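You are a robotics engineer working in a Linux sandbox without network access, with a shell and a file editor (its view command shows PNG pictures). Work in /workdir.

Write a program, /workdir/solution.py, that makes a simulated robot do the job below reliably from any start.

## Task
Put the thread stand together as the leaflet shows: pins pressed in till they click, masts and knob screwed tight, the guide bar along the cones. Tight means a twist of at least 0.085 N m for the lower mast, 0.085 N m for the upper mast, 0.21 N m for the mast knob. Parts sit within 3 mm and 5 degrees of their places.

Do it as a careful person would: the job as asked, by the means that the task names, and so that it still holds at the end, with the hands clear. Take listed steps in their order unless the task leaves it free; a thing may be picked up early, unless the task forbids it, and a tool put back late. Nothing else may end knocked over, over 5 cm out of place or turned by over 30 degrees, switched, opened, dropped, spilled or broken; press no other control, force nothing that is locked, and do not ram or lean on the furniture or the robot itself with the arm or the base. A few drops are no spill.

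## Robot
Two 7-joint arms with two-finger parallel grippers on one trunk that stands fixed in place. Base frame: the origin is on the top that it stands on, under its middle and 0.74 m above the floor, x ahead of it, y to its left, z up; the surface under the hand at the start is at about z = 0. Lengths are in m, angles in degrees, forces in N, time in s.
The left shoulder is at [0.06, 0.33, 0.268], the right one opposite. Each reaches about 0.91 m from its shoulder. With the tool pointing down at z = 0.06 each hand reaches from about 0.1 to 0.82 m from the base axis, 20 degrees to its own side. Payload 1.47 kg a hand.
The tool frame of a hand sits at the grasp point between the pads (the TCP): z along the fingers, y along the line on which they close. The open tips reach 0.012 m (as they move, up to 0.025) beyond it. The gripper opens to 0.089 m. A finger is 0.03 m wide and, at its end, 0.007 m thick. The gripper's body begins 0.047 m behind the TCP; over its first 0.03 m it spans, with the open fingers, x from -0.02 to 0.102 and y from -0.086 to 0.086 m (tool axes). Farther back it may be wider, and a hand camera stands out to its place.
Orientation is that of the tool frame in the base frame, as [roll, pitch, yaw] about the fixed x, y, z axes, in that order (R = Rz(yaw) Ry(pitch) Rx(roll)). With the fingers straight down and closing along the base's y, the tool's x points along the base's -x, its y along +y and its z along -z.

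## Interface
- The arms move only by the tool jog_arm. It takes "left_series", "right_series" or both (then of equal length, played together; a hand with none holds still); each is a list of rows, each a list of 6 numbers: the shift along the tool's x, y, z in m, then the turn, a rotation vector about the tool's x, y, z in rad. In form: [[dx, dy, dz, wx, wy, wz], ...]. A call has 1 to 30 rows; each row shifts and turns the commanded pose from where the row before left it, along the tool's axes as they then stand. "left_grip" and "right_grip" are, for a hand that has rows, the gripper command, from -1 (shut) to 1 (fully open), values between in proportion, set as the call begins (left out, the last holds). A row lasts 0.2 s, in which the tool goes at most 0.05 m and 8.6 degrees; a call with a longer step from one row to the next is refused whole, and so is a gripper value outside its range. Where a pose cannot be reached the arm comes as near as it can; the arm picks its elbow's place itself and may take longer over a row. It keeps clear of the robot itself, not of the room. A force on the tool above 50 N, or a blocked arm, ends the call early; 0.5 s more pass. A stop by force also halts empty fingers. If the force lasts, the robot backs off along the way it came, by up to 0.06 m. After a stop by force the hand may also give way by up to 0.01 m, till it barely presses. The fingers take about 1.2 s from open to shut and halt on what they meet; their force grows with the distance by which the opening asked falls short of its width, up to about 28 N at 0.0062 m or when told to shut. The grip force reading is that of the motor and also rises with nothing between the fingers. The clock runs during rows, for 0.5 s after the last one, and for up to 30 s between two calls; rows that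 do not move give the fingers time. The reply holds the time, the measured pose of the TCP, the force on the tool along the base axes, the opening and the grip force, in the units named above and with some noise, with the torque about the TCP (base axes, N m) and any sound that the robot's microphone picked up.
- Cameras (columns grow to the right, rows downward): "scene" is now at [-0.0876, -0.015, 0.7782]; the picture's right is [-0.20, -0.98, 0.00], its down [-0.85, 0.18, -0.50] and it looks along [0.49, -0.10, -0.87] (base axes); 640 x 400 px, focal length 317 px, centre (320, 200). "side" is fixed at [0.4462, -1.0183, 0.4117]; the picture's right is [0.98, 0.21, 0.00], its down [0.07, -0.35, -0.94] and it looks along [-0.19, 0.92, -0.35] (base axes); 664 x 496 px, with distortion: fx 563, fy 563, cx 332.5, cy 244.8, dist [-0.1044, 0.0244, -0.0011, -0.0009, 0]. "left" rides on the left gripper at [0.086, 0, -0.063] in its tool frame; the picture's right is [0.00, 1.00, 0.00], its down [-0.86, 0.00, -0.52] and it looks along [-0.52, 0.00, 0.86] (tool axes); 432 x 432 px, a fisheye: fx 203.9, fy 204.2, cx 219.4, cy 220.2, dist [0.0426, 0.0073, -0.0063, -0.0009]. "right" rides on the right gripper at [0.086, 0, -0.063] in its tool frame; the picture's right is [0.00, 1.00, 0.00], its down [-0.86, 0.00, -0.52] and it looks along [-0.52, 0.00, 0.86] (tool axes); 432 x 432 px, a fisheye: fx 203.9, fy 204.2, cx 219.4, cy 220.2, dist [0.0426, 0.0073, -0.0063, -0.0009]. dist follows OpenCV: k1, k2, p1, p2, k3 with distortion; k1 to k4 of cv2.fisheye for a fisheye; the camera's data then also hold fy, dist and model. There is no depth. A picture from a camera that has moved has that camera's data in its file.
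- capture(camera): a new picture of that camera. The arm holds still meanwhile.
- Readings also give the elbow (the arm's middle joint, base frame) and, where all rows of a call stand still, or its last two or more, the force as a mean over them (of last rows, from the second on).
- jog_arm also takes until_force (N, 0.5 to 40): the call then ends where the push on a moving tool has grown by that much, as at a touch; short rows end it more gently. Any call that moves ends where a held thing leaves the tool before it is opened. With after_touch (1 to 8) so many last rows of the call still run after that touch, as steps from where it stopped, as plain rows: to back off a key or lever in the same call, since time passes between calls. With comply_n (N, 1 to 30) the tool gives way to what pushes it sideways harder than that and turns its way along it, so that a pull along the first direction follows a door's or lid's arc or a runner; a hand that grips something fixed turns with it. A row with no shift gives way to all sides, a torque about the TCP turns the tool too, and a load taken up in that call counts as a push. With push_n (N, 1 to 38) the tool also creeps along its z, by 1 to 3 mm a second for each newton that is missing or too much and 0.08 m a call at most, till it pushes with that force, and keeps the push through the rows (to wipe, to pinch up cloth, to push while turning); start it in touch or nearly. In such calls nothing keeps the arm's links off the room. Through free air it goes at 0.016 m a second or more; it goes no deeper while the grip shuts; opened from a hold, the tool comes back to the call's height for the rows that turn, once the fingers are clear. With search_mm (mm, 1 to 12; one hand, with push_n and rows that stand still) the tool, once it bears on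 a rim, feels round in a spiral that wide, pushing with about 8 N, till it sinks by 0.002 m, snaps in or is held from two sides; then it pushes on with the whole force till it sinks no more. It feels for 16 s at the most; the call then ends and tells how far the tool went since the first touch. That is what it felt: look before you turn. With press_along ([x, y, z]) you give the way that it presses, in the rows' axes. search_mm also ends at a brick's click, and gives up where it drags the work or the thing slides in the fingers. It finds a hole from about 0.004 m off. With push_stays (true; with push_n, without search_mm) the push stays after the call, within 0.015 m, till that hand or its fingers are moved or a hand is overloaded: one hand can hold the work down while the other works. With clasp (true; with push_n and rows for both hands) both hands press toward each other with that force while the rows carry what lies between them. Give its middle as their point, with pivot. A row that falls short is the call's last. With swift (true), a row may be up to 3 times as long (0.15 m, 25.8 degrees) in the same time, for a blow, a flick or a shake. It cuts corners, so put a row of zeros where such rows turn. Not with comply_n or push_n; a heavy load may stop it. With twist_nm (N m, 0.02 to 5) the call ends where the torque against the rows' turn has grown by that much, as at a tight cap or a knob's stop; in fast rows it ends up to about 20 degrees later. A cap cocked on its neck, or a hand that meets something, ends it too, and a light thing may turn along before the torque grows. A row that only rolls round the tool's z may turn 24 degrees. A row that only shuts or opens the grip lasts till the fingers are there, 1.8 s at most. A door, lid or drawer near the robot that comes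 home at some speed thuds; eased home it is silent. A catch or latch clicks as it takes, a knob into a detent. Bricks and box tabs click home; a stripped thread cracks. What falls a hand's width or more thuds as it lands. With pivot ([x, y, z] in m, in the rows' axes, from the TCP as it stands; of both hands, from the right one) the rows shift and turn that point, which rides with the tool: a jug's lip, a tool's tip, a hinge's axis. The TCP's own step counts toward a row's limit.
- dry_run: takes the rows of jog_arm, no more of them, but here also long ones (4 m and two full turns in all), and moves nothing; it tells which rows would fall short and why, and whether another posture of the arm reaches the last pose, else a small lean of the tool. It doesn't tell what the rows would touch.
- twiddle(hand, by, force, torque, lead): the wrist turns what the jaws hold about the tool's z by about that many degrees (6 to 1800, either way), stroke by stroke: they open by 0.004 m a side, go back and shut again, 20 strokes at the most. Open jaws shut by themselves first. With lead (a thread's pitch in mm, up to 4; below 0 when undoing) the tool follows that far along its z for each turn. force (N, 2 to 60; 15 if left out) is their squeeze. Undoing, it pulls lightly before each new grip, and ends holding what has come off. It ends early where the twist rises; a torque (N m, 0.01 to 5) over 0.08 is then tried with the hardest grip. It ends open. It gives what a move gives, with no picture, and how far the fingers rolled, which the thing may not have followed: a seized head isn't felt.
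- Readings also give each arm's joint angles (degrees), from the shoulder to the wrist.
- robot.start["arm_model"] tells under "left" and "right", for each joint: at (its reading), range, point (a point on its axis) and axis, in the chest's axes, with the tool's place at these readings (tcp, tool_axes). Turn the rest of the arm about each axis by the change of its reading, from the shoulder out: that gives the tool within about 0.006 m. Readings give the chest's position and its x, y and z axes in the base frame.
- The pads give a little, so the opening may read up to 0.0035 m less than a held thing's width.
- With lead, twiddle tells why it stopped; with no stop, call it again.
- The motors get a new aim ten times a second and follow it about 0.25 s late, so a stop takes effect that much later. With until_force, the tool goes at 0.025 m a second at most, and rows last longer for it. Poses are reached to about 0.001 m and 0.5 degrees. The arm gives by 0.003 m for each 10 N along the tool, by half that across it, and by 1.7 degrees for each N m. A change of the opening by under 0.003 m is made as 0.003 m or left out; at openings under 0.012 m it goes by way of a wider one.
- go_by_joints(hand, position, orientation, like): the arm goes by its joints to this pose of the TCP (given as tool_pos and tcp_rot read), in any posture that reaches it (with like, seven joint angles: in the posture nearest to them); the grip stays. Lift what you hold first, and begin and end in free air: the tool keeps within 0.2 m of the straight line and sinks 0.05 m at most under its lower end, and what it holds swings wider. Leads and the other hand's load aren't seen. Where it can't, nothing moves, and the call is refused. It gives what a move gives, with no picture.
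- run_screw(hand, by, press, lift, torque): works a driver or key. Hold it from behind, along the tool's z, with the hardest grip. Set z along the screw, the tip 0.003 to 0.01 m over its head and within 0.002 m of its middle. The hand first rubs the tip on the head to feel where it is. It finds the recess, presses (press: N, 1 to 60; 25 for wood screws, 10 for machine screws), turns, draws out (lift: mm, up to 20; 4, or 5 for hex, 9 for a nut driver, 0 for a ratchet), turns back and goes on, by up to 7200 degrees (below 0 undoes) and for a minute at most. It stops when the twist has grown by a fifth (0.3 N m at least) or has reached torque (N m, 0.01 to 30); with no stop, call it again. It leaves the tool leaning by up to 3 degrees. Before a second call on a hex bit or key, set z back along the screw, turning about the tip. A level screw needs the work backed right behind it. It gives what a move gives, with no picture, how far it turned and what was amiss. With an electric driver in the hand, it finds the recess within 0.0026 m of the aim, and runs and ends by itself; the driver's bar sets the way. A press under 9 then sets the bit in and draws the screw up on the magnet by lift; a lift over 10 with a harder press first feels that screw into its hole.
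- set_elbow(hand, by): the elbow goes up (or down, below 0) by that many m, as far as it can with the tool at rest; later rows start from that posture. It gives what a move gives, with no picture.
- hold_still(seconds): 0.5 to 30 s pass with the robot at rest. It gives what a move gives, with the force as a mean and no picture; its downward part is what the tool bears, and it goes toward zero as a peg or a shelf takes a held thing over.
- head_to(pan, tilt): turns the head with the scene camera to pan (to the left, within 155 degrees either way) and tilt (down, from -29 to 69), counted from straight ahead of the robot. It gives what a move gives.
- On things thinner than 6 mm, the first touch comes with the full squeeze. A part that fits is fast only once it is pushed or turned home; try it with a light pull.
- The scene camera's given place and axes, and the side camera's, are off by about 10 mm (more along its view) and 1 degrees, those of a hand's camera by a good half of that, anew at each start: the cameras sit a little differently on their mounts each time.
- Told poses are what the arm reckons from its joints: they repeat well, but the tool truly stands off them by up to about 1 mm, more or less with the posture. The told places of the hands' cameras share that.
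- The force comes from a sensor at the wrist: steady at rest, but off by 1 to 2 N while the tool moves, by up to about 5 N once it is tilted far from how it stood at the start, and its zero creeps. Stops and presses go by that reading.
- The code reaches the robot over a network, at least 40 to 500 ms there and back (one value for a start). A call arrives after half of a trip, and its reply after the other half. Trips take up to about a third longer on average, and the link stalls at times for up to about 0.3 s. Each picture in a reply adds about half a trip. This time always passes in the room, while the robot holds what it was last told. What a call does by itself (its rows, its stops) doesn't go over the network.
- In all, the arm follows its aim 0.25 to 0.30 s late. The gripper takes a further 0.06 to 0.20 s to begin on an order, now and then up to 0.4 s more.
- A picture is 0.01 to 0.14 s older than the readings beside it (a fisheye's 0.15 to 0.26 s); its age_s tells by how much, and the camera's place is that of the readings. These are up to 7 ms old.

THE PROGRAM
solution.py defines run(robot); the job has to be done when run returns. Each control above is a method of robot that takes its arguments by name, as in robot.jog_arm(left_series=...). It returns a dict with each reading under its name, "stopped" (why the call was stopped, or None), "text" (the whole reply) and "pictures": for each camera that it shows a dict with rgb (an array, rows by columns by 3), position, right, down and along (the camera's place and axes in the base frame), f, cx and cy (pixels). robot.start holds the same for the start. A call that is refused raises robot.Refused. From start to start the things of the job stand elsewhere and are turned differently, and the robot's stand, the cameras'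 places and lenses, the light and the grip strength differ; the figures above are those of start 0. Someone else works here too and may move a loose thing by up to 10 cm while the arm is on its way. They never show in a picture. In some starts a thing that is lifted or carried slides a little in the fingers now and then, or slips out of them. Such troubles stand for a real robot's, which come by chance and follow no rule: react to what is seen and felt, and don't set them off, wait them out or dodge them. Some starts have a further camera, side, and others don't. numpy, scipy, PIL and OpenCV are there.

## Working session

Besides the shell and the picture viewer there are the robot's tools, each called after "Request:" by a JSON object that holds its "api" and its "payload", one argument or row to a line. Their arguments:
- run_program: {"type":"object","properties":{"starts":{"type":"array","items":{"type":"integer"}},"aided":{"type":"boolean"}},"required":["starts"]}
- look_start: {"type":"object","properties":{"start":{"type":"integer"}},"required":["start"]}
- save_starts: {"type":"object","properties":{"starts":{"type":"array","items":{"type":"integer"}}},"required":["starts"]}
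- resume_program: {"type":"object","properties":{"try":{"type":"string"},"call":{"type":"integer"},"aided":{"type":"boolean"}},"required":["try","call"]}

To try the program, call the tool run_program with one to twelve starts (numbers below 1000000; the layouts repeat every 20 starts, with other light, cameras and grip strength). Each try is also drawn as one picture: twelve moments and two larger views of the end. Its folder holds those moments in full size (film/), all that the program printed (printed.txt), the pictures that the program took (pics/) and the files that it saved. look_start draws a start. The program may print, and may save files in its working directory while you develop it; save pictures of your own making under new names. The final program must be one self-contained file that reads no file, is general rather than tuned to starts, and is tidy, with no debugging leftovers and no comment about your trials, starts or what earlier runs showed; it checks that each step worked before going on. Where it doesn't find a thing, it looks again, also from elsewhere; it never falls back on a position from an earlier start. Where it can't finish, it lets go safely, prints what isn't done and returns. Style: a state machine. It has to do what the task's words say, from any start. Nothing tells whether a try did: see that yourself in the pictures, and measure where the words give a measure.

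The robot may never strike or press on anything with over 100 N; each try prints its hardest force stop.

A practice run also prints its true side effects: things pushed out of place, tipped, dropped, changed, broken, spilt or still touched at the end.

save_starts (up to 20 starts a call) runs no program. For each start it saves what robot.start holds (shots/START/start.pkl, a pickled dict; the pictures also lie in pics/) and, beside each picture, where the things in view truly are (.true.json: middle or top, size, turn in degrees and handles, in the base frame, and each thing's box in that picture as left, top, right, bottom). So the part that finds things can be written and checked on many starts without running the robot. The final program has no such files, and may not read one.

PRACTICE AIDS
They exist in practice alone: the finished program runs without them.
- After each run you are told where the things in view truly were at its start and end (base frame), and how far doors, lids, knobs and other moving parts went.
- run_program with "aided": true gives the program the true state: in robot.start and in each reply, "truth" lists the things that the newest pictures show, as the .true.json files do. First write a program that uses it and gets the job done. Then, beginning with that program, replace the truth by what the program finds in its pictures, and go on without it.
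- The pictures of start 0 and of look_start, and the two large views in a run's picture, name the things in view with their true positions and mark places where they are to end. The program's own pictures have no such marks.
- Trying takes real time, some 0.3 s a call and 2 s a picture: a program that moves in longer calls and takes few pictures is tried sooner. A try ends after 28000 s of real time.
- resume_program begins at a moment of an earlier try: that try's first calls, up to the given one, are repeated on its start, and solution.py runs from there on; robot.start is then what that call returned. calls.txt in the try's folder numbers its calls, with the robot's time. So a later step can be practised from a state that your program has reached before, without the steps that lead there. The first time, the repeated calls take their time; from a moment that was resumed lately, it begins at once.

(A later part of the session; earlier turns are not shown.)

```bash
cd /workdir && cat src/45_plan*
```

```text
# ---------------------------------------------------------------- planning grasps

STAND = Kind("stud and ring", None, (Drum((20, 7), (33, 7), at=STUD), Drum((20, 44), (28, 44), at=RING)))
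COLUMN = Kind("column", None, (Drum((0, 130), (20, 130)), Drum((20, 105), (300, 105))))
POST = Kind("head post", None, (Drum((0, 100), (700, 100), at=(-0.01, 0)), Box((-115, 75), (-32, 32), (88, 108))))
SWEEP = Kind("room in which the guide bar turns", None, (Drum((-18, 210), (8, 210)),))
EASEL = Kind("leaflet", None, (Box((-210, 210), (-120, 0), (0, 306)),))
UNSEEN = Kind("what has not been seen yet", None, (Box((-1000, 1000), (-1000, 1000), (0, 270)),))
RACK = Kind("pin rack", None, (Box((-35, 35), (-16, 16), (-10, 12)),))
RESTS = Kind("bar rests", None, (Box((-64, -52), (-21, 21), (-10, 0)), Box((52, 64), (-21, 21), (-10, 0))))
HOVER = 0.04  # a carried part waits this far over what takes it, in case it has slid
LEAFLET_GIVE = 0.006  # the leaflet slides away from a finger that grazes it


def clearance(points, obstacles, most=0.05):
    """The least distance of the points from the obstacles, if under `most`."""
    least = most
    for thing in obstacles:
        near = points[np.sum((points - thing.centre) ** 2, axis=1) < (thing.kind.size + least) ** 2]
        if len(near):
            least = min(least, float(thing.distance(near).min()) + LEAFLET_GIVE * (thing.kind is EASEL))
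    return least


@dataclass(eq=False)
class Step:
    """One step of the leaflet.  Heights are those of the part's foot over the table."""
    name: str
    kind: Kind
    place: np.ndarray  # in the base's frame
    meets: float  # where the part first meets what takes it
    rests: float  # where it rests once it is put on
    home: float  # where it ends, after pressing or screwing
    grips: list  # (x, z) in mm: points of the part for the middle of the pads
    torque: float = 0.0  # the least twist that counts as tight
    rolled: float = 0.0  # how far it has been screwed since it was put on
    part: Thing = None  # once the step is done

    @property
    def needs_force(self):
        return self.home < self.rests

    @property
    def most_lean(self):
        """How far the tool may lean on the part while it fastens it."""
        return 25 if self.kind is PIN else 10

    @property
    def slack(self):
        """How much higher than expected the part may seem to rest; a mast can slide in the fingers unseen."""
        return 0.04 if self.kind.thin else min(0.005, 0.6 * (self.meets - self.rests))

    def seat(self, base, height):
        return base @ frame(flat(self.place) + Z * height)

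    def holds(self, thing, base):
        """Whether a thing stands in this place, though perhaps not home or askew."""
        foot = apply(inverse(self.seat(base, self.rests)), thing.pose[:3, 3])
        return gap(foot, 0 * Z) < 0.004 and self.home - self.rests - 0.006 < foot[2] < 0.005 and thing.tilt < 8


def skew(thing, base):
    """The least turn that would set a long thing along the base."""
    return 0.0 if thing.kind.round else wrap(2 * (bearing(base[:3, 0]) - bearing(thing.pose[:3, 0]))) / 2


def leaflet_steps():
    holes = list(zip(("left", "middle", "right"), HOLES))
    return ([Step(f"{side} pin", PIN, hole, 0.020, 0.018, 0.008, [(0, 37)]) for side, hole in holes]
            + [Step(f"{side} holder", HOLDER, hole, 0.093, 0.023, 0.023, [(0, 27), (0, 33)]) for side, hole in holes]
            + [Step("pincushion", CUSHION, RING, 0.028, 0.020, 0.020, [(0, 31), (0, 25)]),
               Step("lower mast", LOWER_MAST, STUD, 0.033, 0.024, 0.020, [(0, 72), (0, 86)], torque=0.085)]
            + [Step(kind.name, kind, hole, 0.093, 0.026, 0.026, [(0, 58), (0, 72)]) for kind, hole in zip(CONES, HOLES)]
            + [Step("upper mast", UPPER_MAST, STUD, 0.138, 0.125, 0.120, [(0, 58), (0, 70)], torque=0.085),
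               Step("guide bar", BAR, STUD, 0.223, 0.205, 0.205,
                    [(x, 11) for x in (0, 28, -28, 36, -36)] + [(x, 20) for x in (86, -86, 100, -100)]),
               Step("knob", KNOB, STUD, 0.223, 0.219, 0.213, [(0, 24), (0, 12)], torque=0.21)])


@dataclass
class Grasp:
    """A way to hold a part."""
    pose: np.ndarray  # of the tool at the part
    hold: np.ndarray  # of the part in the tool frame
    width: float
    opening: float
    backoff: float  # along the tool, from where the finger tips are well clear of the part
    cost: float

    @property
    def lean(self):
        return between(self.hold[:3, 2], -Z)

    @property
    def by_end(self):
        """Whether the part is held so far out that a push would swing it in the fingers."""
        return gap(inverse(self.hold)[:3, 3], 0 * Z) > 0.055

    def before(self, pose):
        return pose @ frame(-Z * self.backoff)

    def load(self, kind):
        """The points of the held part in the tool frame, also as it hangs after a slide."""
        part = apply(self.hold, kind.skin[::7])
        return np.vstack([part, part + 0.02 * Z])


def grasp_at(part, rotation, point, supports):
    """The deepest grasp with the tool turned so and its pads aimed at a point of the part, or None."""
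    kind = part.kind
    aim = apply(part.pose, point)
    local = (apply(part.pose, kind.skin) - aim) @ rotation
    lane = local[np.abs(local[:, 0]) < 0.016]
    width = 2 * np.abs(lane[np.abs(lane[:, 2]) < 0.017, 1]).max()
    opening = min(OPEN, width + 0.018)
    pads = np.vstack([gripper_points(width), gripper_points(opening)])
    pads = pads[pads[:, 2] > -0.02]
    pose = frame(aim - rotation[:, 2] * (tip_reach(width) - 0.018), rotation)
    for _ in range(2):
        pose = pose @ frame(Z * max(0.0, sunk(apply(pose, pads), supports) + 0.0015) / rotation[2, 2])
    hold = inverse(pose) @ part.pose
    local = apply(hold, kind.skin)
    lane = local[np.abs(local[:, 0]) < 0.016]
    between_pads = lane[np.abs(lane[:, 2] - tip_reach(width) + 0.019) < 0.018]
    if not len(between_pads) or np.abs(between_pads[:, 1]).max() < 0.45 * width - 0.001:
        return None
    width = 2 * np.abs(between_pads[:, 1]).max()
    bearing_points = between_pads[np.abs(between_pads[:, 1]) > width / 2 - 0.001]
    bite = min(tip_reach(width) - bearing_points[:, 2].min(), 0.018)
    if bite < 0.003 or part.distance(apply(pose, gripper_points(width + 0.004))).min() < 0.001:
        return None
    backoff = tip_reach(opening) - lane[:, 2].min() + 0.03
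    return Grasp(pose, hold, width, opening, backoff, 1.5 * (1 - bite / 0.018) ** 2 + 30 * abs(point[0]))


def grasps(step, part, supports, most_lean):
    """Ways to take the part, with the jaws closing across its axis and the tool leaning along it."""
    leans = [lean for lean in (0, 20, 35, 50, 62, 76, 90, 120, 135, 150, 180) if lean <= most_lean]
    sides = range(0, 360, 15 if part.kind.round else 180)
    level = swing(part.pose[:3, 2], Z)
    spin = turn(Z, bearing(part.pose[:3, 2]) - bearing(level @ part.pose[:3, 0])) if part.lying else np.eye(3)
    for lean, about, (rank, (x, z)) in itertools.product({*leans, *np.negative(leans)}, sides, enumerate(step.grips)):
        rotation = part.pose[:3, :3] @ spin @ turn(Z, about) @ turn(Y, lean) @ DOWN
        slant = between(rotation[:, 2], -Z)
        if slant < 66 and abs(rotation[2, 1]) < 0.55:
            grasp = grasp_at(part, rotation, np.array([x, 0, z]) / 1000, supports)
            if grasp:
                grasp.cost += (slant / 45) ** 2 + 0.3 * (lean != 0) + rank * (1.0 if step.torque and not lean else 0.1)
                grasp.cost += 6 * abs(rotation[2, 1]) * part.lying
                yield grasp


def crowding(grasp, pose, obstacles, supports):
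    """The cost of bringing the tool to a pose along its axis; infinite if it would touch something."""
    hand = gripper_points(grasp.opening)
    if max(sunk(apply(pose, hand), supports), sunk(apply(pose, hand[hand[:, 2] < -0.04]), supports) + 0.007) > 0:
        return np.inf
    sweep = np.vstack([hand - Z * back for back in np.linspace(0, grasp.backoff, 4)])
    sweep = np.vstack([apply(pose, sweep), apply(shifted(pose, 0.04 * Z), hand), apply(shifted(pose, 0.08 * Z), hand)])
    room = clearance(sweep, obstacles, 0.014)
    return np.inf if room < 0.001 else 3.0 * (1 - room / 0.014) ** 2


def set_downs(grasp, kind, spot):
    """(tilt, tool pose) for the ways to stand or lay a held part on a level spot."""
    lean = np.degrees(np.arctan2(-grasp.hold[0, 2], -grasp.hold[2, 2]))
    lying = [side * kind.lies_at for side in (-1, 1) if kind.round]
    for tilt in [0] * (kind is not PIN) + lying:
        slant = wrap(lean + tilt)
        for yaw in range(0, 360, 30) if abs(slant) < 66 else ():
            pose = frame(rotation=turn(Z, yaw) @ turn(Y, slant) @ DOWN)
            part = Thing(kind, pose @ grasp.hold)
            lowest = min(part.bottom, apply(pose, gripper_points(grasp.opening))[:, 2].min() - 0.001)
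            if part.bottom - lowest < 0.006 * (tilt != 0 or kind is BAR) + 1e-6:
                yield abs(tilt), shifted(pose, spot - flat(part.centre) - Z * lowest)


def strain(arm, pose):
    """How awkward a pose is for an arm."""
    wrist = apply(pose, WRIST)
    near, far = gap(wrist, arm.foot), gap(pose[:3, 3], arm.foot)
    inward = max(0.0, (far - near) / WRIST[2]) * ramp(near, 0.45, 0.7)
    across = min(gap(point, arm.foot * [1, -1, 1]) for point in (wrist, pose[:3, 3]))
    stretch = np.linalg.norm(wrist - arm.shoulder)
    excesses = [(abs(arm.roll(pose)) - 70) / 55, (0.24 - near) / 0.05, (near - 0.45) / 0.2, (0.2 - far) / 0.06,
                (0.29 - across) / 0.05, (0.232 - stretch) / 0.016, (0.19 - gap(wrist, POST.middle)) / 0.04]
    return float(np.sum(np.maximum(excesses, 0.0) ** 2)) + 3 * inward + 5 * (stretch < FOLDED)


def alike(a, b):
    """Whether two tool poses are much the same."""
    return np.linalg.norm(a[:3, 3] - b[:3, 3]) < 0.04 and np.sum(a[:3, :3] * b[:3, :3]) > 2.89


@dataclass
class Plan:
    """Which arm takes a part, how, and where its tool goes with it."""
    arm: Arm
    grasp: Grasp
    place: np.ndarray = None
    to_seat: bool = True  # else the part is only set down where it is easier to take
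    sequel: float = 0.0  # a guess at the cost of what follows then


@dataclass
class Lessons:
    """What has been learnt in the course of a step."""
    fumbled: list = field(default_factory=list)  # the arm, each time that the part did not go home
    ruled_out: list = field(default_factory=list)  # (arm, tool pose) that proved out of reach
    set_downs: int = 0
    setbacks: int = 0


class Planner:
    """Finds the cheapest plan for a part.  Each test is made only once a plan is the cheapest left."""

    def __init__(self, table, step, part, lessons):
        self.table, self.step, self.part = table, step, part
        self.fumbled, self.ruled_out = lessons.fumbled, list(lessons.ruled_out)
        self.obstacles = table.obstacles(but=part)
        self.in_place = step.holds(part, table.base)
        self.detour = 5.0 + 3.0 * lessons.set_downs if lessons.set_downs < 6 else np.inf  # the cost of one more
        self.queue, self.count = [], itertools.count()
        self.sequels, self.supposing = {}, False

    def offer(self, cost, test, plan):
        if cost < np.inf:
            heapq.heappush(self.queue, (cost, next(self.count), test, plan))

    def offer_grasps(self):
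        table, step = self.table, self.step
        over_seat = step.seat(table.base, step.rests + 0.04)[:3, 3]
        regrasp = min(strain(arm, arm.facing(over_seat, 0)) for arm in table.arms)  # to fasten it from above
        for grasp in grasps(step, self.part, table.supports, step.most_lean if self.in_place else 180):
            cost = grasp.cost + step.needs_force * (3.0 * (grasp.lean > 10) + regrasp * (grasp.lean > step.most_lean))
            for arm in table.arms:
                reluctance = 2.5 * self.fumbled.count(arm) + 1.5 * (arm not in table.out)
                self.offer(cost + reluctance + strain(arm, grasp.pose), self.take, Plan(arm, grasp))

    def from_table(self):
        self.offer_grasps()
        return self.best()[1]

    def from_hand(self, arm, grasp):
        self.offer_ends(0.0, Plan(arm, grasp))
        self.offer(30.0, self.reach, Plan(arm, grasp, grasp.pose, to_seat=False))
        return self.best()[1]

    def best(self):
        while self.queue and len(self.ruled_out) < 250:
            cost, _, test, plan = heapq.heappop(self.queue)
            poses = [pose for pose in (plan.grasp.pose, plan.place) if pose is not None]
            if not any(arm is plan.arm and alike(pose, old) for arm, old in self.ruled_out for pose in poses):
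                if test(cost, plan):
                    return cost, plan
        raise Setback(f"there is no way to take the {self.part.kind.name}")

    def take(self, cost, plan):
        cost += crowding(plan.grasp, plan.grasp.pose, self.obstacles, self.table.supports)
        cost += 4.0 * (clearance(apply(plan.grasp.pose, gripper_points(plan.grasp.width)), self.obstacles) < 0.002)
        if self.in_place:
            trued = self.part.pose @ frame(rotation=turn(Z, skew(self.part, self.table.base)))
            self.offer(cost, self.reach, replace(plan, place=trued @ inverse(plan.grasp.hold)))
        elif self.part.kind is BAR_ON_EDGE:
            pushed = shifted(plan.grasp.pose, 0.011 * Z) @ frame(0.02 * Y)
            self.offer_place(cost, replace(plan, place=pushed, to_seat=False))
        else:
            self.offer_ends(cost, plan)

    def offer_ends(self, cost, plan):
        self.offer(cost + self.detour, self.aside, plan)
        if plan.grasp.lean < 95:
            self.offer(cost + 14.0 * plan.grasp.by_end, self.seat, plan)

    def offer_place(self, cost, plan):
        arm = plan.arm
        cost += (between(plan.place[:3, 2], -Z) / 45) ** 2 + abs(arm.roll(plan.place) - arm.roll(plan.grasp.pose)) / 400
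        self.offer(cost + strain(arm, plan.place), self.put, plan)

    def seat(self, cost, plan):
        seat = self.step.seat(self.table.base, self.step.rests)
        for yaw in range(0, 360, 15 if self.part.kind.round else 180):
            self.offer_place(cost, replace(plan, place=seat @ frame(rotation=turn(Z, yaw)) @ inverse(plan.grasp.hold)))

    @cached_property
    def lay_bys(self):
        return self.table.lay_bys(self.part)

    def aside(self, cost, plan):
        for more, spot in self.lay_bys:
            for tilt, place in set_downs(plan.grasp, self.part.kind, spot):
                if tilt < self.part.tilt + (-45 if self.supposing else 45):
                    later = self.detour * (tilt > 0)
                    self.offer_place(cost + more + later, replace(plan, place=place, to_seat=False, sequel=later + 2.0))

    def put(self, cost, plan):
        cost += crowding(plan.grasp, plan.place, self.obstacles, self.table.supports)
        self.offer(cost, self.look_ahead if plan.sequel and not self.supposing else self.reach, plan)

    def look_ahead(self, cost, plan):
        """Adds what it would cost to go on from a set-down, as far as that is more than was guessed."""
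        part = Thing(self.part.kind, plan.place @ plan.grasp.hold)
        key = tuple(np.round(np.r_[50 * flat(part.centre), 4 * part.pose[:3, 2 * part.kind.round]]))
        if key not in self.sequels:
            self.sequels[key] = self.cost_from(part)
        self.offer(cost + max(0.0, self.sequels[key] - plan.sequel), self.reach, plan)

    def cost_from(self, part):
        points, supports = apply(part.pose, part.kind.skin[::7]), self.table.supports
        moved = gap(part.centre, self.part.centre) > 0.06 or between(part.pose[:3, 2], self.part.pose[:3, 2]) > 40
        if not moved or sunk(points, supports) > 0.001 or clearance(points, self.obstacles) < 0.012:
            return np.inf
        planner = copy(self)
        planner.part = Thing(part.kind, shifted(part.pose, sunk(apply(part.pose, part.kind.skin), supports) * Z))
        planner.queue, planner.supposing = [], True
        planner.offer_grasps()
        try:
            return planner.best()[0]
        except Setback:
            return np.inf

    def reach(self, cost, plan):
        if self.supposing:
            return True
        table, arm, grasp = self.table, plan.arm, plan.grasp
        table.make_room(arm)
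        there = [arm.pose] if arm.laden else table.free_way(arm, grasp.before(grasp.pose)) + [grasp.pose]
        over = shifted(plan.place, (HOVER + plan.to_seat * (self.step.meets - self.step.rests)) * Z)
        bulk = np.vstack([gripper_points(grasp.width), grasp.load(self.part.kind)])
        onward = [] if self.in_place else table.way(arm, there[-1], over, bulk, self.part)
        away = grasp.before(plan.place)
        if table.allows(arm, there + onward + [plan.place, away, shifted(away, 0.08 * Z)], self.part):
            return True
        self.ruled_out.append((arm, plan.place if arm.laden or table.allows(arm, there, self.part) else grasp.pose))
        return False
```

```bash
cd /workdir && cat src/60_job*
```

```text
# ---------------------------------------------------------------- the job

class State(Enum):
    SURVEY = auto()  # calibrate the cameras and note where things are
    NEXT = auto()  # take up the leaflet's next step
    FIND = auto()  # look for its part
    PLAN = auto()  # choose an arm, a grasp and a way to put the part down
    REPLAN = auto()  # choose another way for the part in the hand
    PICK = auto()  # take hold of the part
    TIP_OVER = auto()  # lay the bar flat that stands on its edge
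    SET_DOWN = auto()  # where the part can be taken in a better way
    CARRY = auto()  # to over its seat
    LOCATE = auto()  # find the base anew
    FIT = auto()  # put the part on or in
    FASTEN = auto()  # press, screw or turn it home
    CHECK = auto()  # let go and look
    RECOVER = auto()  # after a setback
    REVIEW = auto()  # look over the finished stand
    STOP = auto()


class Job:
    TRIES = 10  # setbacks allowed in one step
    REPAIRS = 5  # times that a step may be taken up again
    MOST_SKEW = 3.0  # of the guide bar

    def __init__(self, robot):
        self.robot, self.table, self.steps = robot, Table(robot), leaflet_steps()
        self.step = self.arm = self.grasp = self.place = self.trouble = self.failed_in = None
        self.part = None  # the thing that the step is about
        self.last_seen = None  # where to look for it first
        self.to_seat = self.just_seen = self.base_located = self.reviewed = False
        self.lessons, self.repairs = Lessons(), 0

    def run(self):
        state = State.SURVEY
        while state is not State.STOP:
            try:
                state = getattr(self, state.name.lower())()
            except (Setback, self.robot.Refused) as trouble:
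                self.trouble, self.failed_in = trouble, self.failed_in if state is State.RECOVER else state
                self.lessons.setbacks += 1
                state = State.STOP if self.step is None or self.lessons.setbacks > self.TRIES else State.RECOVER
        self.finish()

    # -- the held part

    @property
    def holding(self):
        return self.arm is not None and self.arm.laden

    def held(self):
        return Thing(self.step.kind, self.arm.pose @ self.grasp.hold)

    def foot_height(self):
        return self.held().pose[2, 3]

    def over_seat(self, height):
        """The tool pose that has the held part upright over its seat, its foot at this height."""
        seat, part = self.step.seat(self.table.base, height), (self.place @ self.grasp.hold)[:3, :3]
        rotation = swing(part[:, 2], Z) @ part
        rotation = turn(Z, skew(Thing(self.step.kind, frame(rotation=rotation)), self.table.base)) @ rotation
        return frame(seat[:3, 3], rotation) @ inverse(self.grasp.hold)

    def askew(self, thing):
        return abs(skew(thing, self.table.base)) > self.MOST_SKEW

    def gripped(self):
        return self.arm.opening > 0.55 * self.grasp.width

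    def bring(self, goal):
        """Carries the part to a tool pose, and corrects the grasp by what the hand camera shows there."""
        table, arm = self.table, self.arm
        table.go(arm, table.way(arm, arm.pose, goal, arm.bulk, self.part))
        if not self.gripped():
            raise Setback("the part is not in the hand")
        view = arm.look()
        seen = in_fingers(self.held(), arm.pose, view)
        if seen.score > THERE:
            self.grasp.hold = inverse(arm.pose) @ seen.pose
        return view.without([self.held()])

    def lift(self):
        """Raises the part a little, unless it is fast; along the tool, where the robot's body bars the way up."""
        for way in (Z, self.arm.pose[:3, 2]):
            with suppress(OutOfReach):
                return self.arm.feel(shifted(self.arm.pose, 0.015 * way / way[2]), 10.0) < 0.008
        return False

    def let_go(self):
        self.arm.grip(self.grasp.opening)
        self.arm.cargo = None
        self.arm.move(self.grasp.before(self.arm.pose), rest=2, exact=False)

    def forget_part(self):
        self.table.loose = [thing for thing in self.table.loose if thing is not self.part]

    def note_part(self, thing):
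        self.forget_part()
        self.part, self.last_seen = thing, thing.centre
        self.table.loose.append(thing)

    def complete(self):
        self.forget_part()
        self.step.part = Thing(self.step.kind, self.step.seat(self.table.base, self.step.home))
        self.table.fitted.append(self.step.part)
        return State.NEXT

    def reopen(self, step):
        self.table.fitted.remove(step.part)
        self.table.suspect(step)
        step.part = None
        self.repairs += 1

    # -- the states

    def survey(self):
        self.table.survey()
        return State.NEXT

    def next(self):
        self.step = next((step for step in self.steps if not step.part), None)
        if not self.reviewed and (self.step is None or self.step.kind is BAR):
            return State.REVIEW
        if self.step is None or self.repairs > self.REPAIRS:
            self.trouble = "parts keep leaving their places"
            return State.STOP
        self.lessons, self.just_seen = Lessons(), False
        seat = self.step.seat(self.table.base, 0.0)[:3, 3]
        known = [thing for thing in self.table.loose if thing.kind is self.step.kind]
        self.part = min(known, key=lambda thing: gap(thing.centre, seat) - thing.score, default=None)
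        self.last_seen = self.part.centre if self.part else seat
        if self.part and self.part.tilt < 25 and self.part.kind is not KNOB:
            return State.PLAN
        return State.FIND

    def find(self):
        self.forget_part()
        thing = self.table.hunt(self.step, self.last_seen, self.part)
        self.table.suspected = []
        if thing is None:
            self.trouble = f"no {self.step.kind.name} is to be seen"
            return State.STOP
        self.note_part(thing)
        self.just_seen = True
        if self.step.holds(thing, self.table.base) and not self.step.needs_force and not self.askew(thing):
            return self.complete()
        return State.PLAN

    def plan(self):
        for arm in [arm for arm in self.table.out if arm.askew]:
            self.table.park(arm)
        plan = Planner(self.table, self.step, self.part, self.lessons).from_table()
        self.arm, self.grasp, self.place, self.to_seat = plan.arm, plan.grasp, plan.place, plan.to_seat
        return State.TIP_OVER if self.part.kind is BAR_ON_EDGE else State.PICK

    def replan(self):
        arm = self.arm
        if self.failed_in is State.REPLAN:
            arm.move(shifted(arm.pose, (0.45 - arm.pose[2, 3]) * Z), exact=False)
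            arm.straighten(arm.facing(arm.foot + 0.35 * X + 0.45 * Z, 0))
            self.lessons.ruled_out = []
        plan = Planner(self.table, self.step, self.part, self.lessons).from_hand(arm, self.grasp)
        self.place, self.to_seat = plan.place, plan.to_seat
        return State.CARRY if self.to_seat else State.SET_DOWN

    def sight(self):
        """The part's pose as the hand camera shows it just before the grasp."""
        part, view = self.part, self.arm.look()
        slide = np.array([0.004, 0.004, 0, 0, 0, 3.0 * (part.lying or not part.kind.round)])
        seen = refine(part, [view], slide, reaches=(5, 3, 2))
        if seen.score < THERE or gap(seen.centre, part.centre) > 0.006:
            if self.just_seen and seen.score > THERE / 2:
                return part.pose
            self.table.missed += [part] * self.just_seen
            raise Setback("the part is not where it was")
        if part.views:
            seen = refine(settle(part, part.views + (view,), self.table.supports), [view], slide / 3, reaches=(3, 2))
        known, shown = part.pose[:3, :3], seen.pose[:3, :3]
        rotation = swing(known[:, 2], shown[:, 2]) @ known if part.kind.round else shown
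        return frame(seen.centre, rotation) @ frame(-part.kind.middle)

    def reach_in(self):
        """Brings the open fingers round the part, and tells whether they got there."""
        arm, grasp = self.arm, self.grasp
        arm.move(grasp.pose @ frame(Z * (0.022 - grasp.backoff)))
        left = arm.feel(grasp.pose, 6.0)
        if left > 0.002 and clearance(apply(arm.pose, gripper_points(grasp.opening)), [self.table.leaflet]) < 0.013:
            for spread in (0.02, 0.0):  # nudges the leaflet back
                arm.grip(grasp.opening + spread)
            left = arm.feel(grasp.pose, 6.0)
        return left <= 0.005

    def pick(self):
        table, arm, grasp, self.reviewed = self.table, self.arm, self.grasp, False
        table.go(arm, table.free_way(arm, grasp.before(grasp.pose)), opening=grasp.opening)
        in_place = self.step.holds(self.part, table.base)
        pose = self.part.pose if in_place and self.just_seen else self.sight()
        grasp.pose = pose @ inverse(grasp.hold)
        too_deep = sunk(apply(grasp.pose, gripper_points(grasp.width)), table.supports) + 0.001
        grasp.pose = shifted(grasp.pose, Z * max(0.0, too_deep))
        if not self.reach_in():
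            table.missed.append(self.part)
            raise Setback("something is in the fingers' way")
        grasp.hold = inverse(arm.pose) @ pose
        arm.grip(0.0)
        if abs(arm.opening - grasp.width + 0.001) > 0.005:
            table.missed.append(self.part)
            self.let_go()
            raise Setback("the fingers did not close on the part")
        arm.cargo, arm.heard, self.base_located = grasp.load(self.step.kind), "", False
        if in_place:
            return State.FASTEN
        self.step.rolled = 0.0
        if not self.lift():
            table.missed.append(self.part)
            raise Setback("the part does not come up")
        return State.CARRY if self.to_seat else State.SET_DOWN

    def tip_over(self):
        table, arm, grasp = self.table, self.arm, self.grasp
        table.go(arm, table.free_way(arm, grasp.before(grasp.pose)), opening=grasp.opening)
        tips = apply(inverse(grasp.hold), tip_reach(grasp.opening) * Z)
        astride = shifted(self.sight() @ inverse(grasp.hold), (0.013 - tips[2]) * Z)
        arm.feel(astride, 4.0)
        arm.feel(astride @ frame(0.02 * Y), 6.0)
        table.missed.append(self.part)
        self.forget_part()
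        self.part = None
        raise Setback("it stood on its edge and had to be tipped over")

    def set_down(self):
        self.bring(shifted(self.place, HOVER * Z))
        left = self.arm.feel(shifted(self.place, -0.003 * Z), 3.0)
        if left > 0.007 and self.step.kind is PIN and not self.held().lying:
            self.arm.seek(4, 9)
        self.note_part(self.held())
        self.lessons.set_downs += 1
        self.let_go()
        return State.FIND

    def carry(self):
        for _ in range(3):
            view = self.bring(self.over_seat(self.step.meets + HOVER))
            if gap(self.held().pose[:3, 3], apply(self.table.base, self.step.place)) < 0.006:
                break
        return State.FIT if self.base_located or self.table.base_stands([view]) else State.LOCATE

    def locate(self):
        self.table.find_base(self.arm)
        self.base_located = True
        return State.CARRY

    def fit(self):
        arm, step = self.arm, self.step
        if step.kind is PIN:
            arm.feel(self.over_seat(step.meets - 0.003), 2.0)
            arm.seek(4, 15)
        else:
            entered = step.meets - 0.008
            for force in (3.0, 8.0):
                if self.foot_height() > max(entered, step.rests) + 0.0018:
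                    arm.feel(self.over_seat(entered), force)
            if self.foot_height() > max(entered, step.rests) + 0.0018:
                arm.seek(5, 9)
            arm.feel(self.over_seat(step.rests - 0.004), 6.0)
            if step.rests + step.slack < self.foot_height() < entered:
                arm.seek(5, 9)
            if self.foot_height() > step.rests + step.slack:
                raise Setback("the part does not go on")
        if not self.gripped():
            raise Setback("the part is not in the hand")
        if step.kind in CONES:
            arm.centre(CONE_PLAY)
        if not step.needs_force or step.kind is PIN and "snap" in arm.heard:
            return State.CHECK
        if self.grasp.lean < step.most_lean:
            return State.FASTEN
        self.note_part(Thing(step.kind, step.seat(self.table.base, step.rests)))
        self.just_seen = False
        self.let_go()
        return State.PLAN

    def press_home(self):
        """Presses ever harder till the click.  Failing that, fingers that rest on the collar tell the depth."""
        arm = self.arm
        for force in np.minimum(np.arange(12, 80, 4), 40):
            if "snap" not in arm.heard:
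                arm.press(force)
        tips = arm.pose[2, 3] - tip_reach(arm.opening)
        for _ in range(4):
            if np.linalg.norm(arm.force) > 5:
                arm.press(0)
        if not self.gripped() or "snap" not in arm.heard and abs(tips - self.step.home - PIN_COLLAR) > 0.002:
            raise Setback("the pin did not click")
        return State.CHECK

    def screw_home(self):
        """Screws in short spells, between which the fingers, having worked their way down, are raised again."""
        arm, step, bar = self.arm, self.step, self.steps[-2]
        level = step.home + step.grips[0][1] / 1000 + 0.011
        arm.cargo, self.last_seen = None, apply(self.table.base, step.place)
        for _ in range(10):
            rolled, tight = arm.screw(750, step.torque + 0.06)
            step.rolled += rolled
            if tight and step.rolled > 0.6 * 360 * (step.rests - step.home) / PITCH:
                arm.nip_up(step.torque + 0.1)
                return State.CHECK
            if rolled < 90 and not tight:  # the wrist has no room to turn
                break
            raised = shifted(arm.pose, max(0.0, level - arm.pose[2, 3]) * Z)
            if bar.part:  # it can be set right only while the knob is loose
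                arm.move(self.grasp.before(raised), rest=2)
                seen = self.table.on_seat(bar, [arm.look()])
                if seen.score > THERE and self.askew(seen):
                    self.note_part(Thing(step.kind, step.seat(self.table.base, step.home)))
                    self.reopen(bar)
                    return State.NEXT
            arm.move(raised)
        raise Setback("the thread does not tighten")

    def turn_home(self):
        pivot, start = self.step.seat(self.table.base, 0.0), self.arm.pose
        angles = np.linspace(0, skew(self.held(), self.table.base), 20)
        self.arm.move(*(turned_about(pivot, Z, angle) @ start for angle in angles))
        return State.CHECK

    def fasten(self):
        if self.step.torque:
            return self.screw_home()
        return self.press_home() if self.step.needs_force else self.turn_home()

    def check(self):
        table, step = self.table, self.step
        self.let_go()
        self.last_seen = apply(table.base, step.place)
        if step.kind is not PIN:
            seen = table.on_seat(step, [self.arm.look()])
            if seen.score < THERE or not step.holds(seen, table.base) or self.askew(seen):
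                raise Setback("the part is not in its place")
        return self.complete()

    def recover(self):
        print(f"Setback with the {self.step.name}: {self.trouble}")
        arm, barred = self.arm, isinstance(self.trouble, (OutOfReach, Overload))
        if barred and self.failed_in in (State.PICK, State.TIP_OVER, State.SET_DOWN, State.CARRY):
            self.lessons.ruled_out.append((arm, self.place if self.holding else self.grasp.pose))
        if self.failed_in in (State.FIT, State.FASTEN) and not isinstance(self.trouble, Dropped):
            self.lessons.fumbled.append(arm)
        if self.failed_in is State.PLAN:  # the arms' postures may be to blame
            self.lessons.ruled_out, self.table.out = [], list(self.table.arms)
        in_hand = self.holding and self.gripped() and not isinstance(self.trouble, Dropped)
        raised = in_hand and self.lift()
        if in_hand and self.failed_in not in (State.PICK, State.FIT, State.FASTEN):
            return State.REPLAN
        if raised:
            if self.to_seat and not self.base_located and not barred:
                return State.LOCATE
            self.place, self.to_seat = self.grasp.pose, False
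            return State.SET_DOWN
        if self.holding:
            self.forget_part()
            self.part, self.last_seen = None, arm.pose[:3, 3]
        if self.holding or self.failed_in in (State.PICK, State.TIP_OVER, State.FASTEN):
            self.let_go()
        self.table.suspect(self.step)
        if self.failed_in in (State.FASTEN, State.CHECK):
            self.table.find_base(arm)
        return State.FIND

    def review(self):
        """Takes up again the steps whose parts are no longer in place."""
        table, self.reviewed = self.table, True
        views = table.views_of(table.base[:3, 3], 0.3)
        for step in [step for step in self.steps if step.part and step.kind in (CUSHION, *CONES, BAR) and views]:
            overhead = [thing for thing in table.fitted if thing.kind is BAR and thing is not step.part]
            seen = table.on_seat(step, [view.without(overhead) for view in views])
            if step.kind is not BAR and seen.score < THERE - 0.05:
                self.reopen(step)
            elif seen.score > THERE and abs(skew(seen, table.base)) > 5:
                step.part, self.trouble = None, "it is clamped askew"
                return State.STOP
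        return State.NEXT

    def finish(self):
        """Puts down what is still held, takes the hands away and tells what is left to do."""
        regardless = suppress(Setback, self.robot.Refused)
        if self.holding and self.gripped():
            with regardless:
                self.arm.feel(shifted(self.arm.pose, -self.held().bottom * Z), 3.0)
            with regardless:
                self.let_go()
        for arm in list(self.table.out):
            with regardless:
                self.table.park(arm)
        left = [step.name for step in self.steps if not step.part]
        print(f"Not done: {', '.join(left)} ({self.trouble})" if left else "The thread stand is together.")


def run(robot):
    Job(robot).run()
```

```bash
cd /workdir && cat src/40_arm* && cat dev/noway.py && cat dev/cfg_edge.py
```

```text
# ---------------------------------------------------------------- the arms

OPEN = 0.089
STILL = np.zeros(6)
CRUISE = 0.135  # a height over every loose part
SWING = 0.32  # a distance from its foot at which the arm is clear of whatever it turns
WRIST = -0.28 * Z  # in the tool frame
FOLDED = 0.225  # with the wrist this near the shoulder, the elbow is at its stop and the arm may stall
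GIVE = np.array([0.00015, 0.00015, 0.0003])  # how far the hanging tool yields to a newton
FOREARM = 0.065  # radius round the line from the elbow to the wrist
# The blocks of a finger in mm: half the width, the span outward from the pad, the span back from the tip.
FINGER = ((16, 0, 7, 0, 6), (16, 0, 15, 6, 44), (16, 5, 28, 44, 54), (16, 5, 38, 54, 66), (8, 10, 43, 61, 100))
HOUSING = (Box((-22, 22), (-50, 50), (-80, -47)), Box((-32, 32), (-54, 54), (-115, -80)),
           Box((-39, 39), (-50, 50), (-180, -115)), Box((-55, 55), (-55, 55), (-310, -180)),
           Box((72, 112), (-16, 16), (-100, -58)), Box((36, 80), (-7, 7), (-130, -90)))


class Setback(Exception):
    """Something did not go as planned."""


class Dropped(Setback):
    """The held part left the fingers."""


class Overload(Setback):
    """The force on the tool passed the robot's limit."""


class OutOfReach(Setback):
    """The arm did not get where it was sent."""


MISHAPS = {"left the tool": Dropped, "passed its limit": Overload, "blocked": OutOfReach}


def tip_reach(opening):
    """How far the finger tips lie beyond the TCP."""
    return float(np.sqrt(0.055 ** 2 - (opening / 2 - 0.009) ** 2) - 0.030)


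def fingers(opening):
    half, tip = opening * 500, tip_reach(opening) * 1000
    return [Box((-x, x), (side * (half + inner), side * (half + outer)), (tip - back, tip - front))
            for side in (-1, 1) for x, inner, outer, front, back in FINGER]


@cache
def hull_points(opening_mm):
    """Points all over the gripper and the wrist, in the tool frame."""
    return np.vstack([box.skin(0.009) for box in fingers(opening_mm / 1000)]
                     + [box.skin(step) for box, step in zip(HOUSING, (0.011, 0.02, 0.03, 0.04, 0.016, 0.02))])


def gripper_points(opening):
    return hull_points(round(opening * 1000))


class Arm:
    """One arm with its gripper and hand camera."""

    def __init__(self, robot, name, readings):
        self.robot, self.name, self.readings = robot, name, readings
        self.model = robot.start["arm_model"][name]
        self.shoulder = np.add(self.model["point"][0], readings["chest position"])
        self.foot = flat(self.shoulder)
        self.sense = np.sign(self.model["axis"][6][2])
        self.side = np.sign(self.foot[1])
        self.mount, self.tint = np.eye(4), 1.0
        self.cargo = None  # points of what it holds, in the tool frame
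        self.heard = ""

    def reading(self, key):
        return self.readings[f"{self.name}_{key}"]

    @property
    def pose(self):
        return frame(self.reading("tool_pos"), Rotation.from_euler("xyz", self.reading("tcp_rot"), True).as_matrix())

    @property
    def force(self):
        return np.array(self.reading("force"))

    @property
    def laden(self):
        return self.cargo is not None

    @property
    def bulk(self):
        """The points that ride on the tool."""
        return np.vstack([gripper_points(self.opening), self.cargo]) if self.laden else gripper_points(OPEN)

    @property
    def opening(self):
        return float(np.clip(self.reading("grip_width"), 0.0, OPEN))

    @property
    def askew(self):
        """Whether the elbow or the wrist has wandered to the side, as they do over many moves."""
        angles = np.abs(self.reading("joint angles"))
        return angles[2] > 30 or angles[4] > 60

    def facing(self, position, roll):
        """A pose with the fingers down and the camera turned by `roll` from pointing away from the arm's foot."""
        return frame(position, tool_rotation(bearing(position - self.foot) + roll))

    def roll(self, pose):
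        return wrap(tool_yaw(pose[:3, :3]) - bearing(pose[:3, 3] - self.foot))

    def route(self, goals, shift=0.04, angle=7.5, start=None):
        """Poses through the goals that go round the arm's foot and never wind the wrist past its stop."""
        poses = [self.pose if start is None else start]
        wrist = self.sense * self.reading("joint angles")[6] if start is None else 0.0
        roll = wrist + wrap(self.roll(poses[0]) - wrist)
        for goal in goals:
            start = poses[-1]
            a, b = start[:3, 3] - self.foot, goal[:3, 3] - self.foot
            change = self.roll(goal) - roll
            if abs(wrap(change)) < 30:
                change = wrap(change)
            yaw, turned = bearing(a) + roll, change + wrap(bearing(b) - bearing(a))
            room, wrist_room = (min(enough, *(gap(apply(pose, point), self.foot) for pose in (start, goal)))
                                for point, enough in ((0 * Z, SWING), (WRIST, 0.24)))
            tipped = between(start[:3, 2], goal[:3, 2])
            count = max(1.0, np.linalg.norm(b - a) / shift, np.hypot(turned, tipped) / angle)
            for t in np.linspace(0, 1, int(np.ceil(count)) + 1)[1:]:
                p, along = a + t * (b - a), unit(start[:3, 2] + t * (goal[:3, 2] - start[:3, 2]))
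                ahead, aside, _ = turn(Z, -bearing(p)) @ along * WRIST[2]
                least = max(room, np.sqrt(max(0.0, wrist_room ** 2 - aside ** 2)) - ahead)
                p[:2] *= max(1.0, least / gap(p, 0 * Z))
                poses.append(frame(self.foot + p, tool_rotation(yaw + t * turned, along)))
            roll += change
        return poses

    def way_up(self, pose, points, floor, room):
        """Poses that lift the points on the tool over a floor, and take the tool this far from the foot at least."""
        lowest, outward = apply(pose, points)[:, 2].min(), flat(pose[:3, 3] - self.foot)
        low, high = (shifted(pose, Z * max(0.0, height - lowest)) for height in (CRUISE, floor))
        return [low, shifted(high, room * unit(outward) - outward)] if np.linalg.norm(outward) < room else [high]

    def way_out(self, pose, other):
        """Poses that lead from one beside or behind the foot to its front, past the head post."""
        angle, outward = bearing(pose[:3, 3] - self.foot), flat(pose[:3, 3] - self.foot)
        gate = 60 * np.sign(angle)
        if abs(angle) < 90 or bearing(other[:3, 3] - self.foot) / gate > 1:
            return []
        drawn_in = shifted(pose, unit(outward) * min(0.0, 0.23 - np.linalg.norm(outward)))
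        return [drawn_in, frame(self.foot, turn(Z, gate - angle)) @ shifted(drawn_in, -self.foot)]

    def joints(self, angles):
        """The points and the axes of the joints, and the tool's pose, at these joint angles."""
        model, points, axes = self.model, [], []
        link = frame(self.readings["chest position"], np.transpose(self.readings["chest axes"]))
        for point, axis, change in zip(np.array(model["point"]), model["axis"], angles - model["at"]):
            points.append(apply(link, point))
            axes.append(link[:3, :3] @ axis)
            link = link @ frame(point, turn(axis, change)) @ frame(-point)
        return np.array(points), np.array(axes), link @ frame(model["tcp"], np.transpose(model["tool_axes"]))

    def forearm(self, goals):
        """The points that the forearm and the wrist pass as the joints follow the goals with the least turning."""
        angles, passed = np.array(self.reading("joint angles")), []
        for pose in self.route(goals):
            for _ in range(2):
                points, axes, tool = self.joints(angles)
                rates = np.hstack([np.cross(axes, tool[:3, 3] - points), axes]).T
                miss = step_between(tool, pose).reshape(2, 3) @ tool[:3, :3].T
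                angles += np.degrees(np.linalg.lstsq(rates, miss.ravel(), rcond=0.01)[0])
            passed += [*np.linspace(points[3], points[4], 10), points[4] + 0.03 * axes[5], points[4] - 0.03 * axes[5]]
        return np.array(passed)

    def reaches(self, goals):
        for coarseness in (1, 2, 4):
            poses = self.route(goals, 0.08 * coarseness, 25 * coarseness)
            if len(poses) <= 31:
                break
        rows = [step_between(a, b).tolist() for a, b in zip(poses, poses[1:])]
        try:
            return "fall short" not in self.robot.dry_run(**{f"{self.name}_series": rows})["text"]
        except self.robot.Refused:
            return False

    def jog(self, rows, opening=None, **options):
        options[f"{self.name}_series"] = [row.tolist() for row in rows]
        if opening is not None:
            options[f"{self.name}_grip"] = float(np.clip(2 * opening / OPEN - 1, -1, 1))
        reply = self.robot.jog_arm(**options)
        self.readings.update(reply)
        self.heard += str(reply.get("heard"))
        stop = reply["stopped"] or ""
        for words, mishap in MISHAPS.items():
            if words in stop:
                raise mishap(stop)
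        if stop and not options.keys() & {"until_force", "search_mm", "twist_nm"}:
            raise Setback(stop)
        return stop

    def move(self, *goals, opening=None, rest=0, exact=True):
        """Goes through the goals, then stands still for `rest` rows."""
        for _ in range(3):
            poses, rows = self.route(goals), []
            for a, b in zip(poses, poses[1:]):
                whole = step_between(a, b)
                parts = int(max(np.linalg.norm(whole[:3]) / 0.048, np.linalg.norm(whole[3:]) / 0.145))
                for left in range(parts + 1, 0, -1):
                    rows.append(step_between(a, b) / left)
                    a = a @ twisted(rows[-1])
            rows += [STILL] * rest
            for first in range(0, len(rows), 30):
                self.jog(rows[first:first + 30], opening)
                opening = None
            miss, goals = step_between(self.pose, goals[-1]), goals[-1:]
            if not exact or np.linalg.norm(miss[:3]) < 0.003 and np.linalg.norm(miss[3:]) < 0.02:
                return
            if np.linalg.norm(miss[:3]) > 0.02 or np.linalg.norm(miss[3:]) > 0.1:
                break
        raise OutOfReach(f"the {self.name} arm fell short")

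    def straighten(self, pose):
        """Goes by the joints to a pose in free air, with the elbow over the line from the foot to the hand."""
        first = np.sign(self.model["axis"][0][2]) * bearing(pose[:3, 3] - self.foot)
        with suppress(self.robot.Refused):
            self.readings.update(self.robot.go_by_joints(
                hand=self.name, position=pose[:3, 3].tolist(), like=[float(first), -35, 0, 130, 0, 85, 0],
                orientation=Rotation.from_matrix(pose[:3, :3]).as_euler("xyz", True).tolist()))

    def feel(self, goal, force):
        """Creeps to the goal unless it meets something; returns the distance left."""
        whole = step_between(self.pose, goal)
        length = max(float(np.linalg.norm(whole[:3])), 1e-4)
        marks = np.r_[np.arange(0, length - 0.014, max(0.005, length / 20)),
                      np.arange(max(0, length - 0.012), length, 0.002), length]
        start = self.pose
        poses = [start @ twisted(whole * mark / length) for mark in marks]
        touched = self.jog([step_between(a, b) for a, b in zip(poses, poses[1:])], until_force=force)
        left = float(np.linalg.norm(step_between(self.pose, goal)[:3]))
        if left > 0.008 and not touched:
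            raise OutOfReach(f"the {self.name} arm fell short")
        return left

    def seek(self, radius_mm, force):
        """Feels round for the hole under what it holds and pushes that down."""
        self.jog([STILL] * 5, search_mm=radius_mm, push_n=force, press_along=(-Z @ self.pose[:3, :3]).tolist())

    def centre(self, play):
        """Leans what it holds to four sides of a loose seat, and shifts it away from those that push back."""
        start, pushes = shifted(self.pose, 0.001 * Z), []
        for side in (0 * Z, X, -X, Y, -Y):
            self.move(shifted(start, play * side), rest=2, exact=False)
            pushes.append(flat(self.force))
        shift = np.clip(0.0004 * sum(push - pushes[0] for push in pushes), -0.8 * play, 0.8 * play)
        self.move(shifted(start, shift - 0.001 * Z), exact=False)

    def press(self, force):
        """Shifts the aim slowly, so that the tool comes to push down with this force and not sideways."""
        shift = (self.force - force * Z) * GIVE
        with suppress(Overload):
            self.jog([np.r_[shift @ self.pose[:3, :3] / 4, 0, 0, 0]] * 4)

    def screw(self, angle, torque):
        """Turns what is between the fingers clockwise; returns how far, and whether it is tight."""
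        reply = self.robot.twiddle(hand=self.name, by=angle, force=25, torque=torque, lead=PITCH * 1000)
        self.readings.update(reply)
        return reply["fingers rolled"], "torque asked" in str(reply["stopped"])

    def nip_up(self, torque):
        """Adds one slow stroke, as the quick ones can end by easing the threads back a little."""
        self.grip(0.0)
        self.jog([np.radians([0, 0, 0, 0, 0, 1])] * 15, twist_nm=torque)

    def grip(self, opening):
        self.jog([STILL], opening)

    def look(self):
        view = View(self.robot.capture(camera=self.name)["pictures"][self.name], self.mount, self.tint)
        for box in fingers(self.opening) + [HOUSING[0], Box((-22, 22), (-70, 70), (-80, -50))]:
            view.blank(apply(self.pose, box.skin(0.02)))
        return view
__name__='x'
exec(open('/workdir/dev/plans.py').read())
def cases():
    for run,c,name,pose in pickle.load(open('/workdir/dev/noway.pkl','rb')):
        kind=PIN if name=='pin' else BAR
        job,_=restore(run,clock=c-1); T=job.table; job.forget_part(); job.step=[s for s in job.steps if s.kind is kind and not s.part][0] if kind is PIN else job.steps[-2]
        if kind is BAR: T.fitted=T.fitted[:2]
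        job.note_part(Thing(kind,pose)); yield run,job
_N = dict(bar=0, pin=0)
def _skip(job, P):
    if job.steps[1].part:
        job.reviewed = True
        for s in job.steps[2:-2]: s.part = True
def _drop(job, P):
    t, arm = job.table, job.arm
    rng = np.random.default_rng(int(abs(t.base[0, 3]) * 1e6) + _N['bar'] + 10 * _N['pin'])
    if job.step.kind is BAR:
        _N['bar'] += 1
        if _N['bar'] > 5: _CFG['limit'] = 0; return
        goal = shifted(job.over_seat(rng.uniform(.2, .28)), t.base[:3, 0] * rng.uniform(-.06, .06) + t.base[:3, 1] * rng.choice([-.03, .08, .12]))
    elif job.step is job.steps[_N['pin']]:
        _N['pin'] += 1
        if _N['pin'] == 1: p = apply(t.leaflet.pose, (rng.uniform(-.1, .1), .012, 0))
        else: p = apply(t.base, (rng.uniform(0, .25), rng.uniform(-.05, .15), 0))
        goal = arm.facing(flat(p) + .16 * Z, 0)
        if _N['pin'] == 1: goal = min((arm.facing(flat(p) + .16 * Z, r) for r in (-100, -50, 0, 50, 100)), key=lambda g: -clearance(apply(g, arm.bulk), [t.leaflet], .1))
    else: return
    try: arm.move(*t.way(arm, arm.pose, goal, arm.bulk, job.part)); arm.jog([np.array([0, 0, 0, .1 * rng.choice([-1, 1]), 0, 0])] * 3, .06); arm.move(goal); arm.grip(0)
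    except Setback as e: P('drop exc', e); arm.grip(.06); arm.grip(0)
    P('DROPPED'); job.lessons = Lessons(); raise Dropped('forced')
_CFG.update(limit=1000, before={'carry': _drop, 'next': _skip})
```

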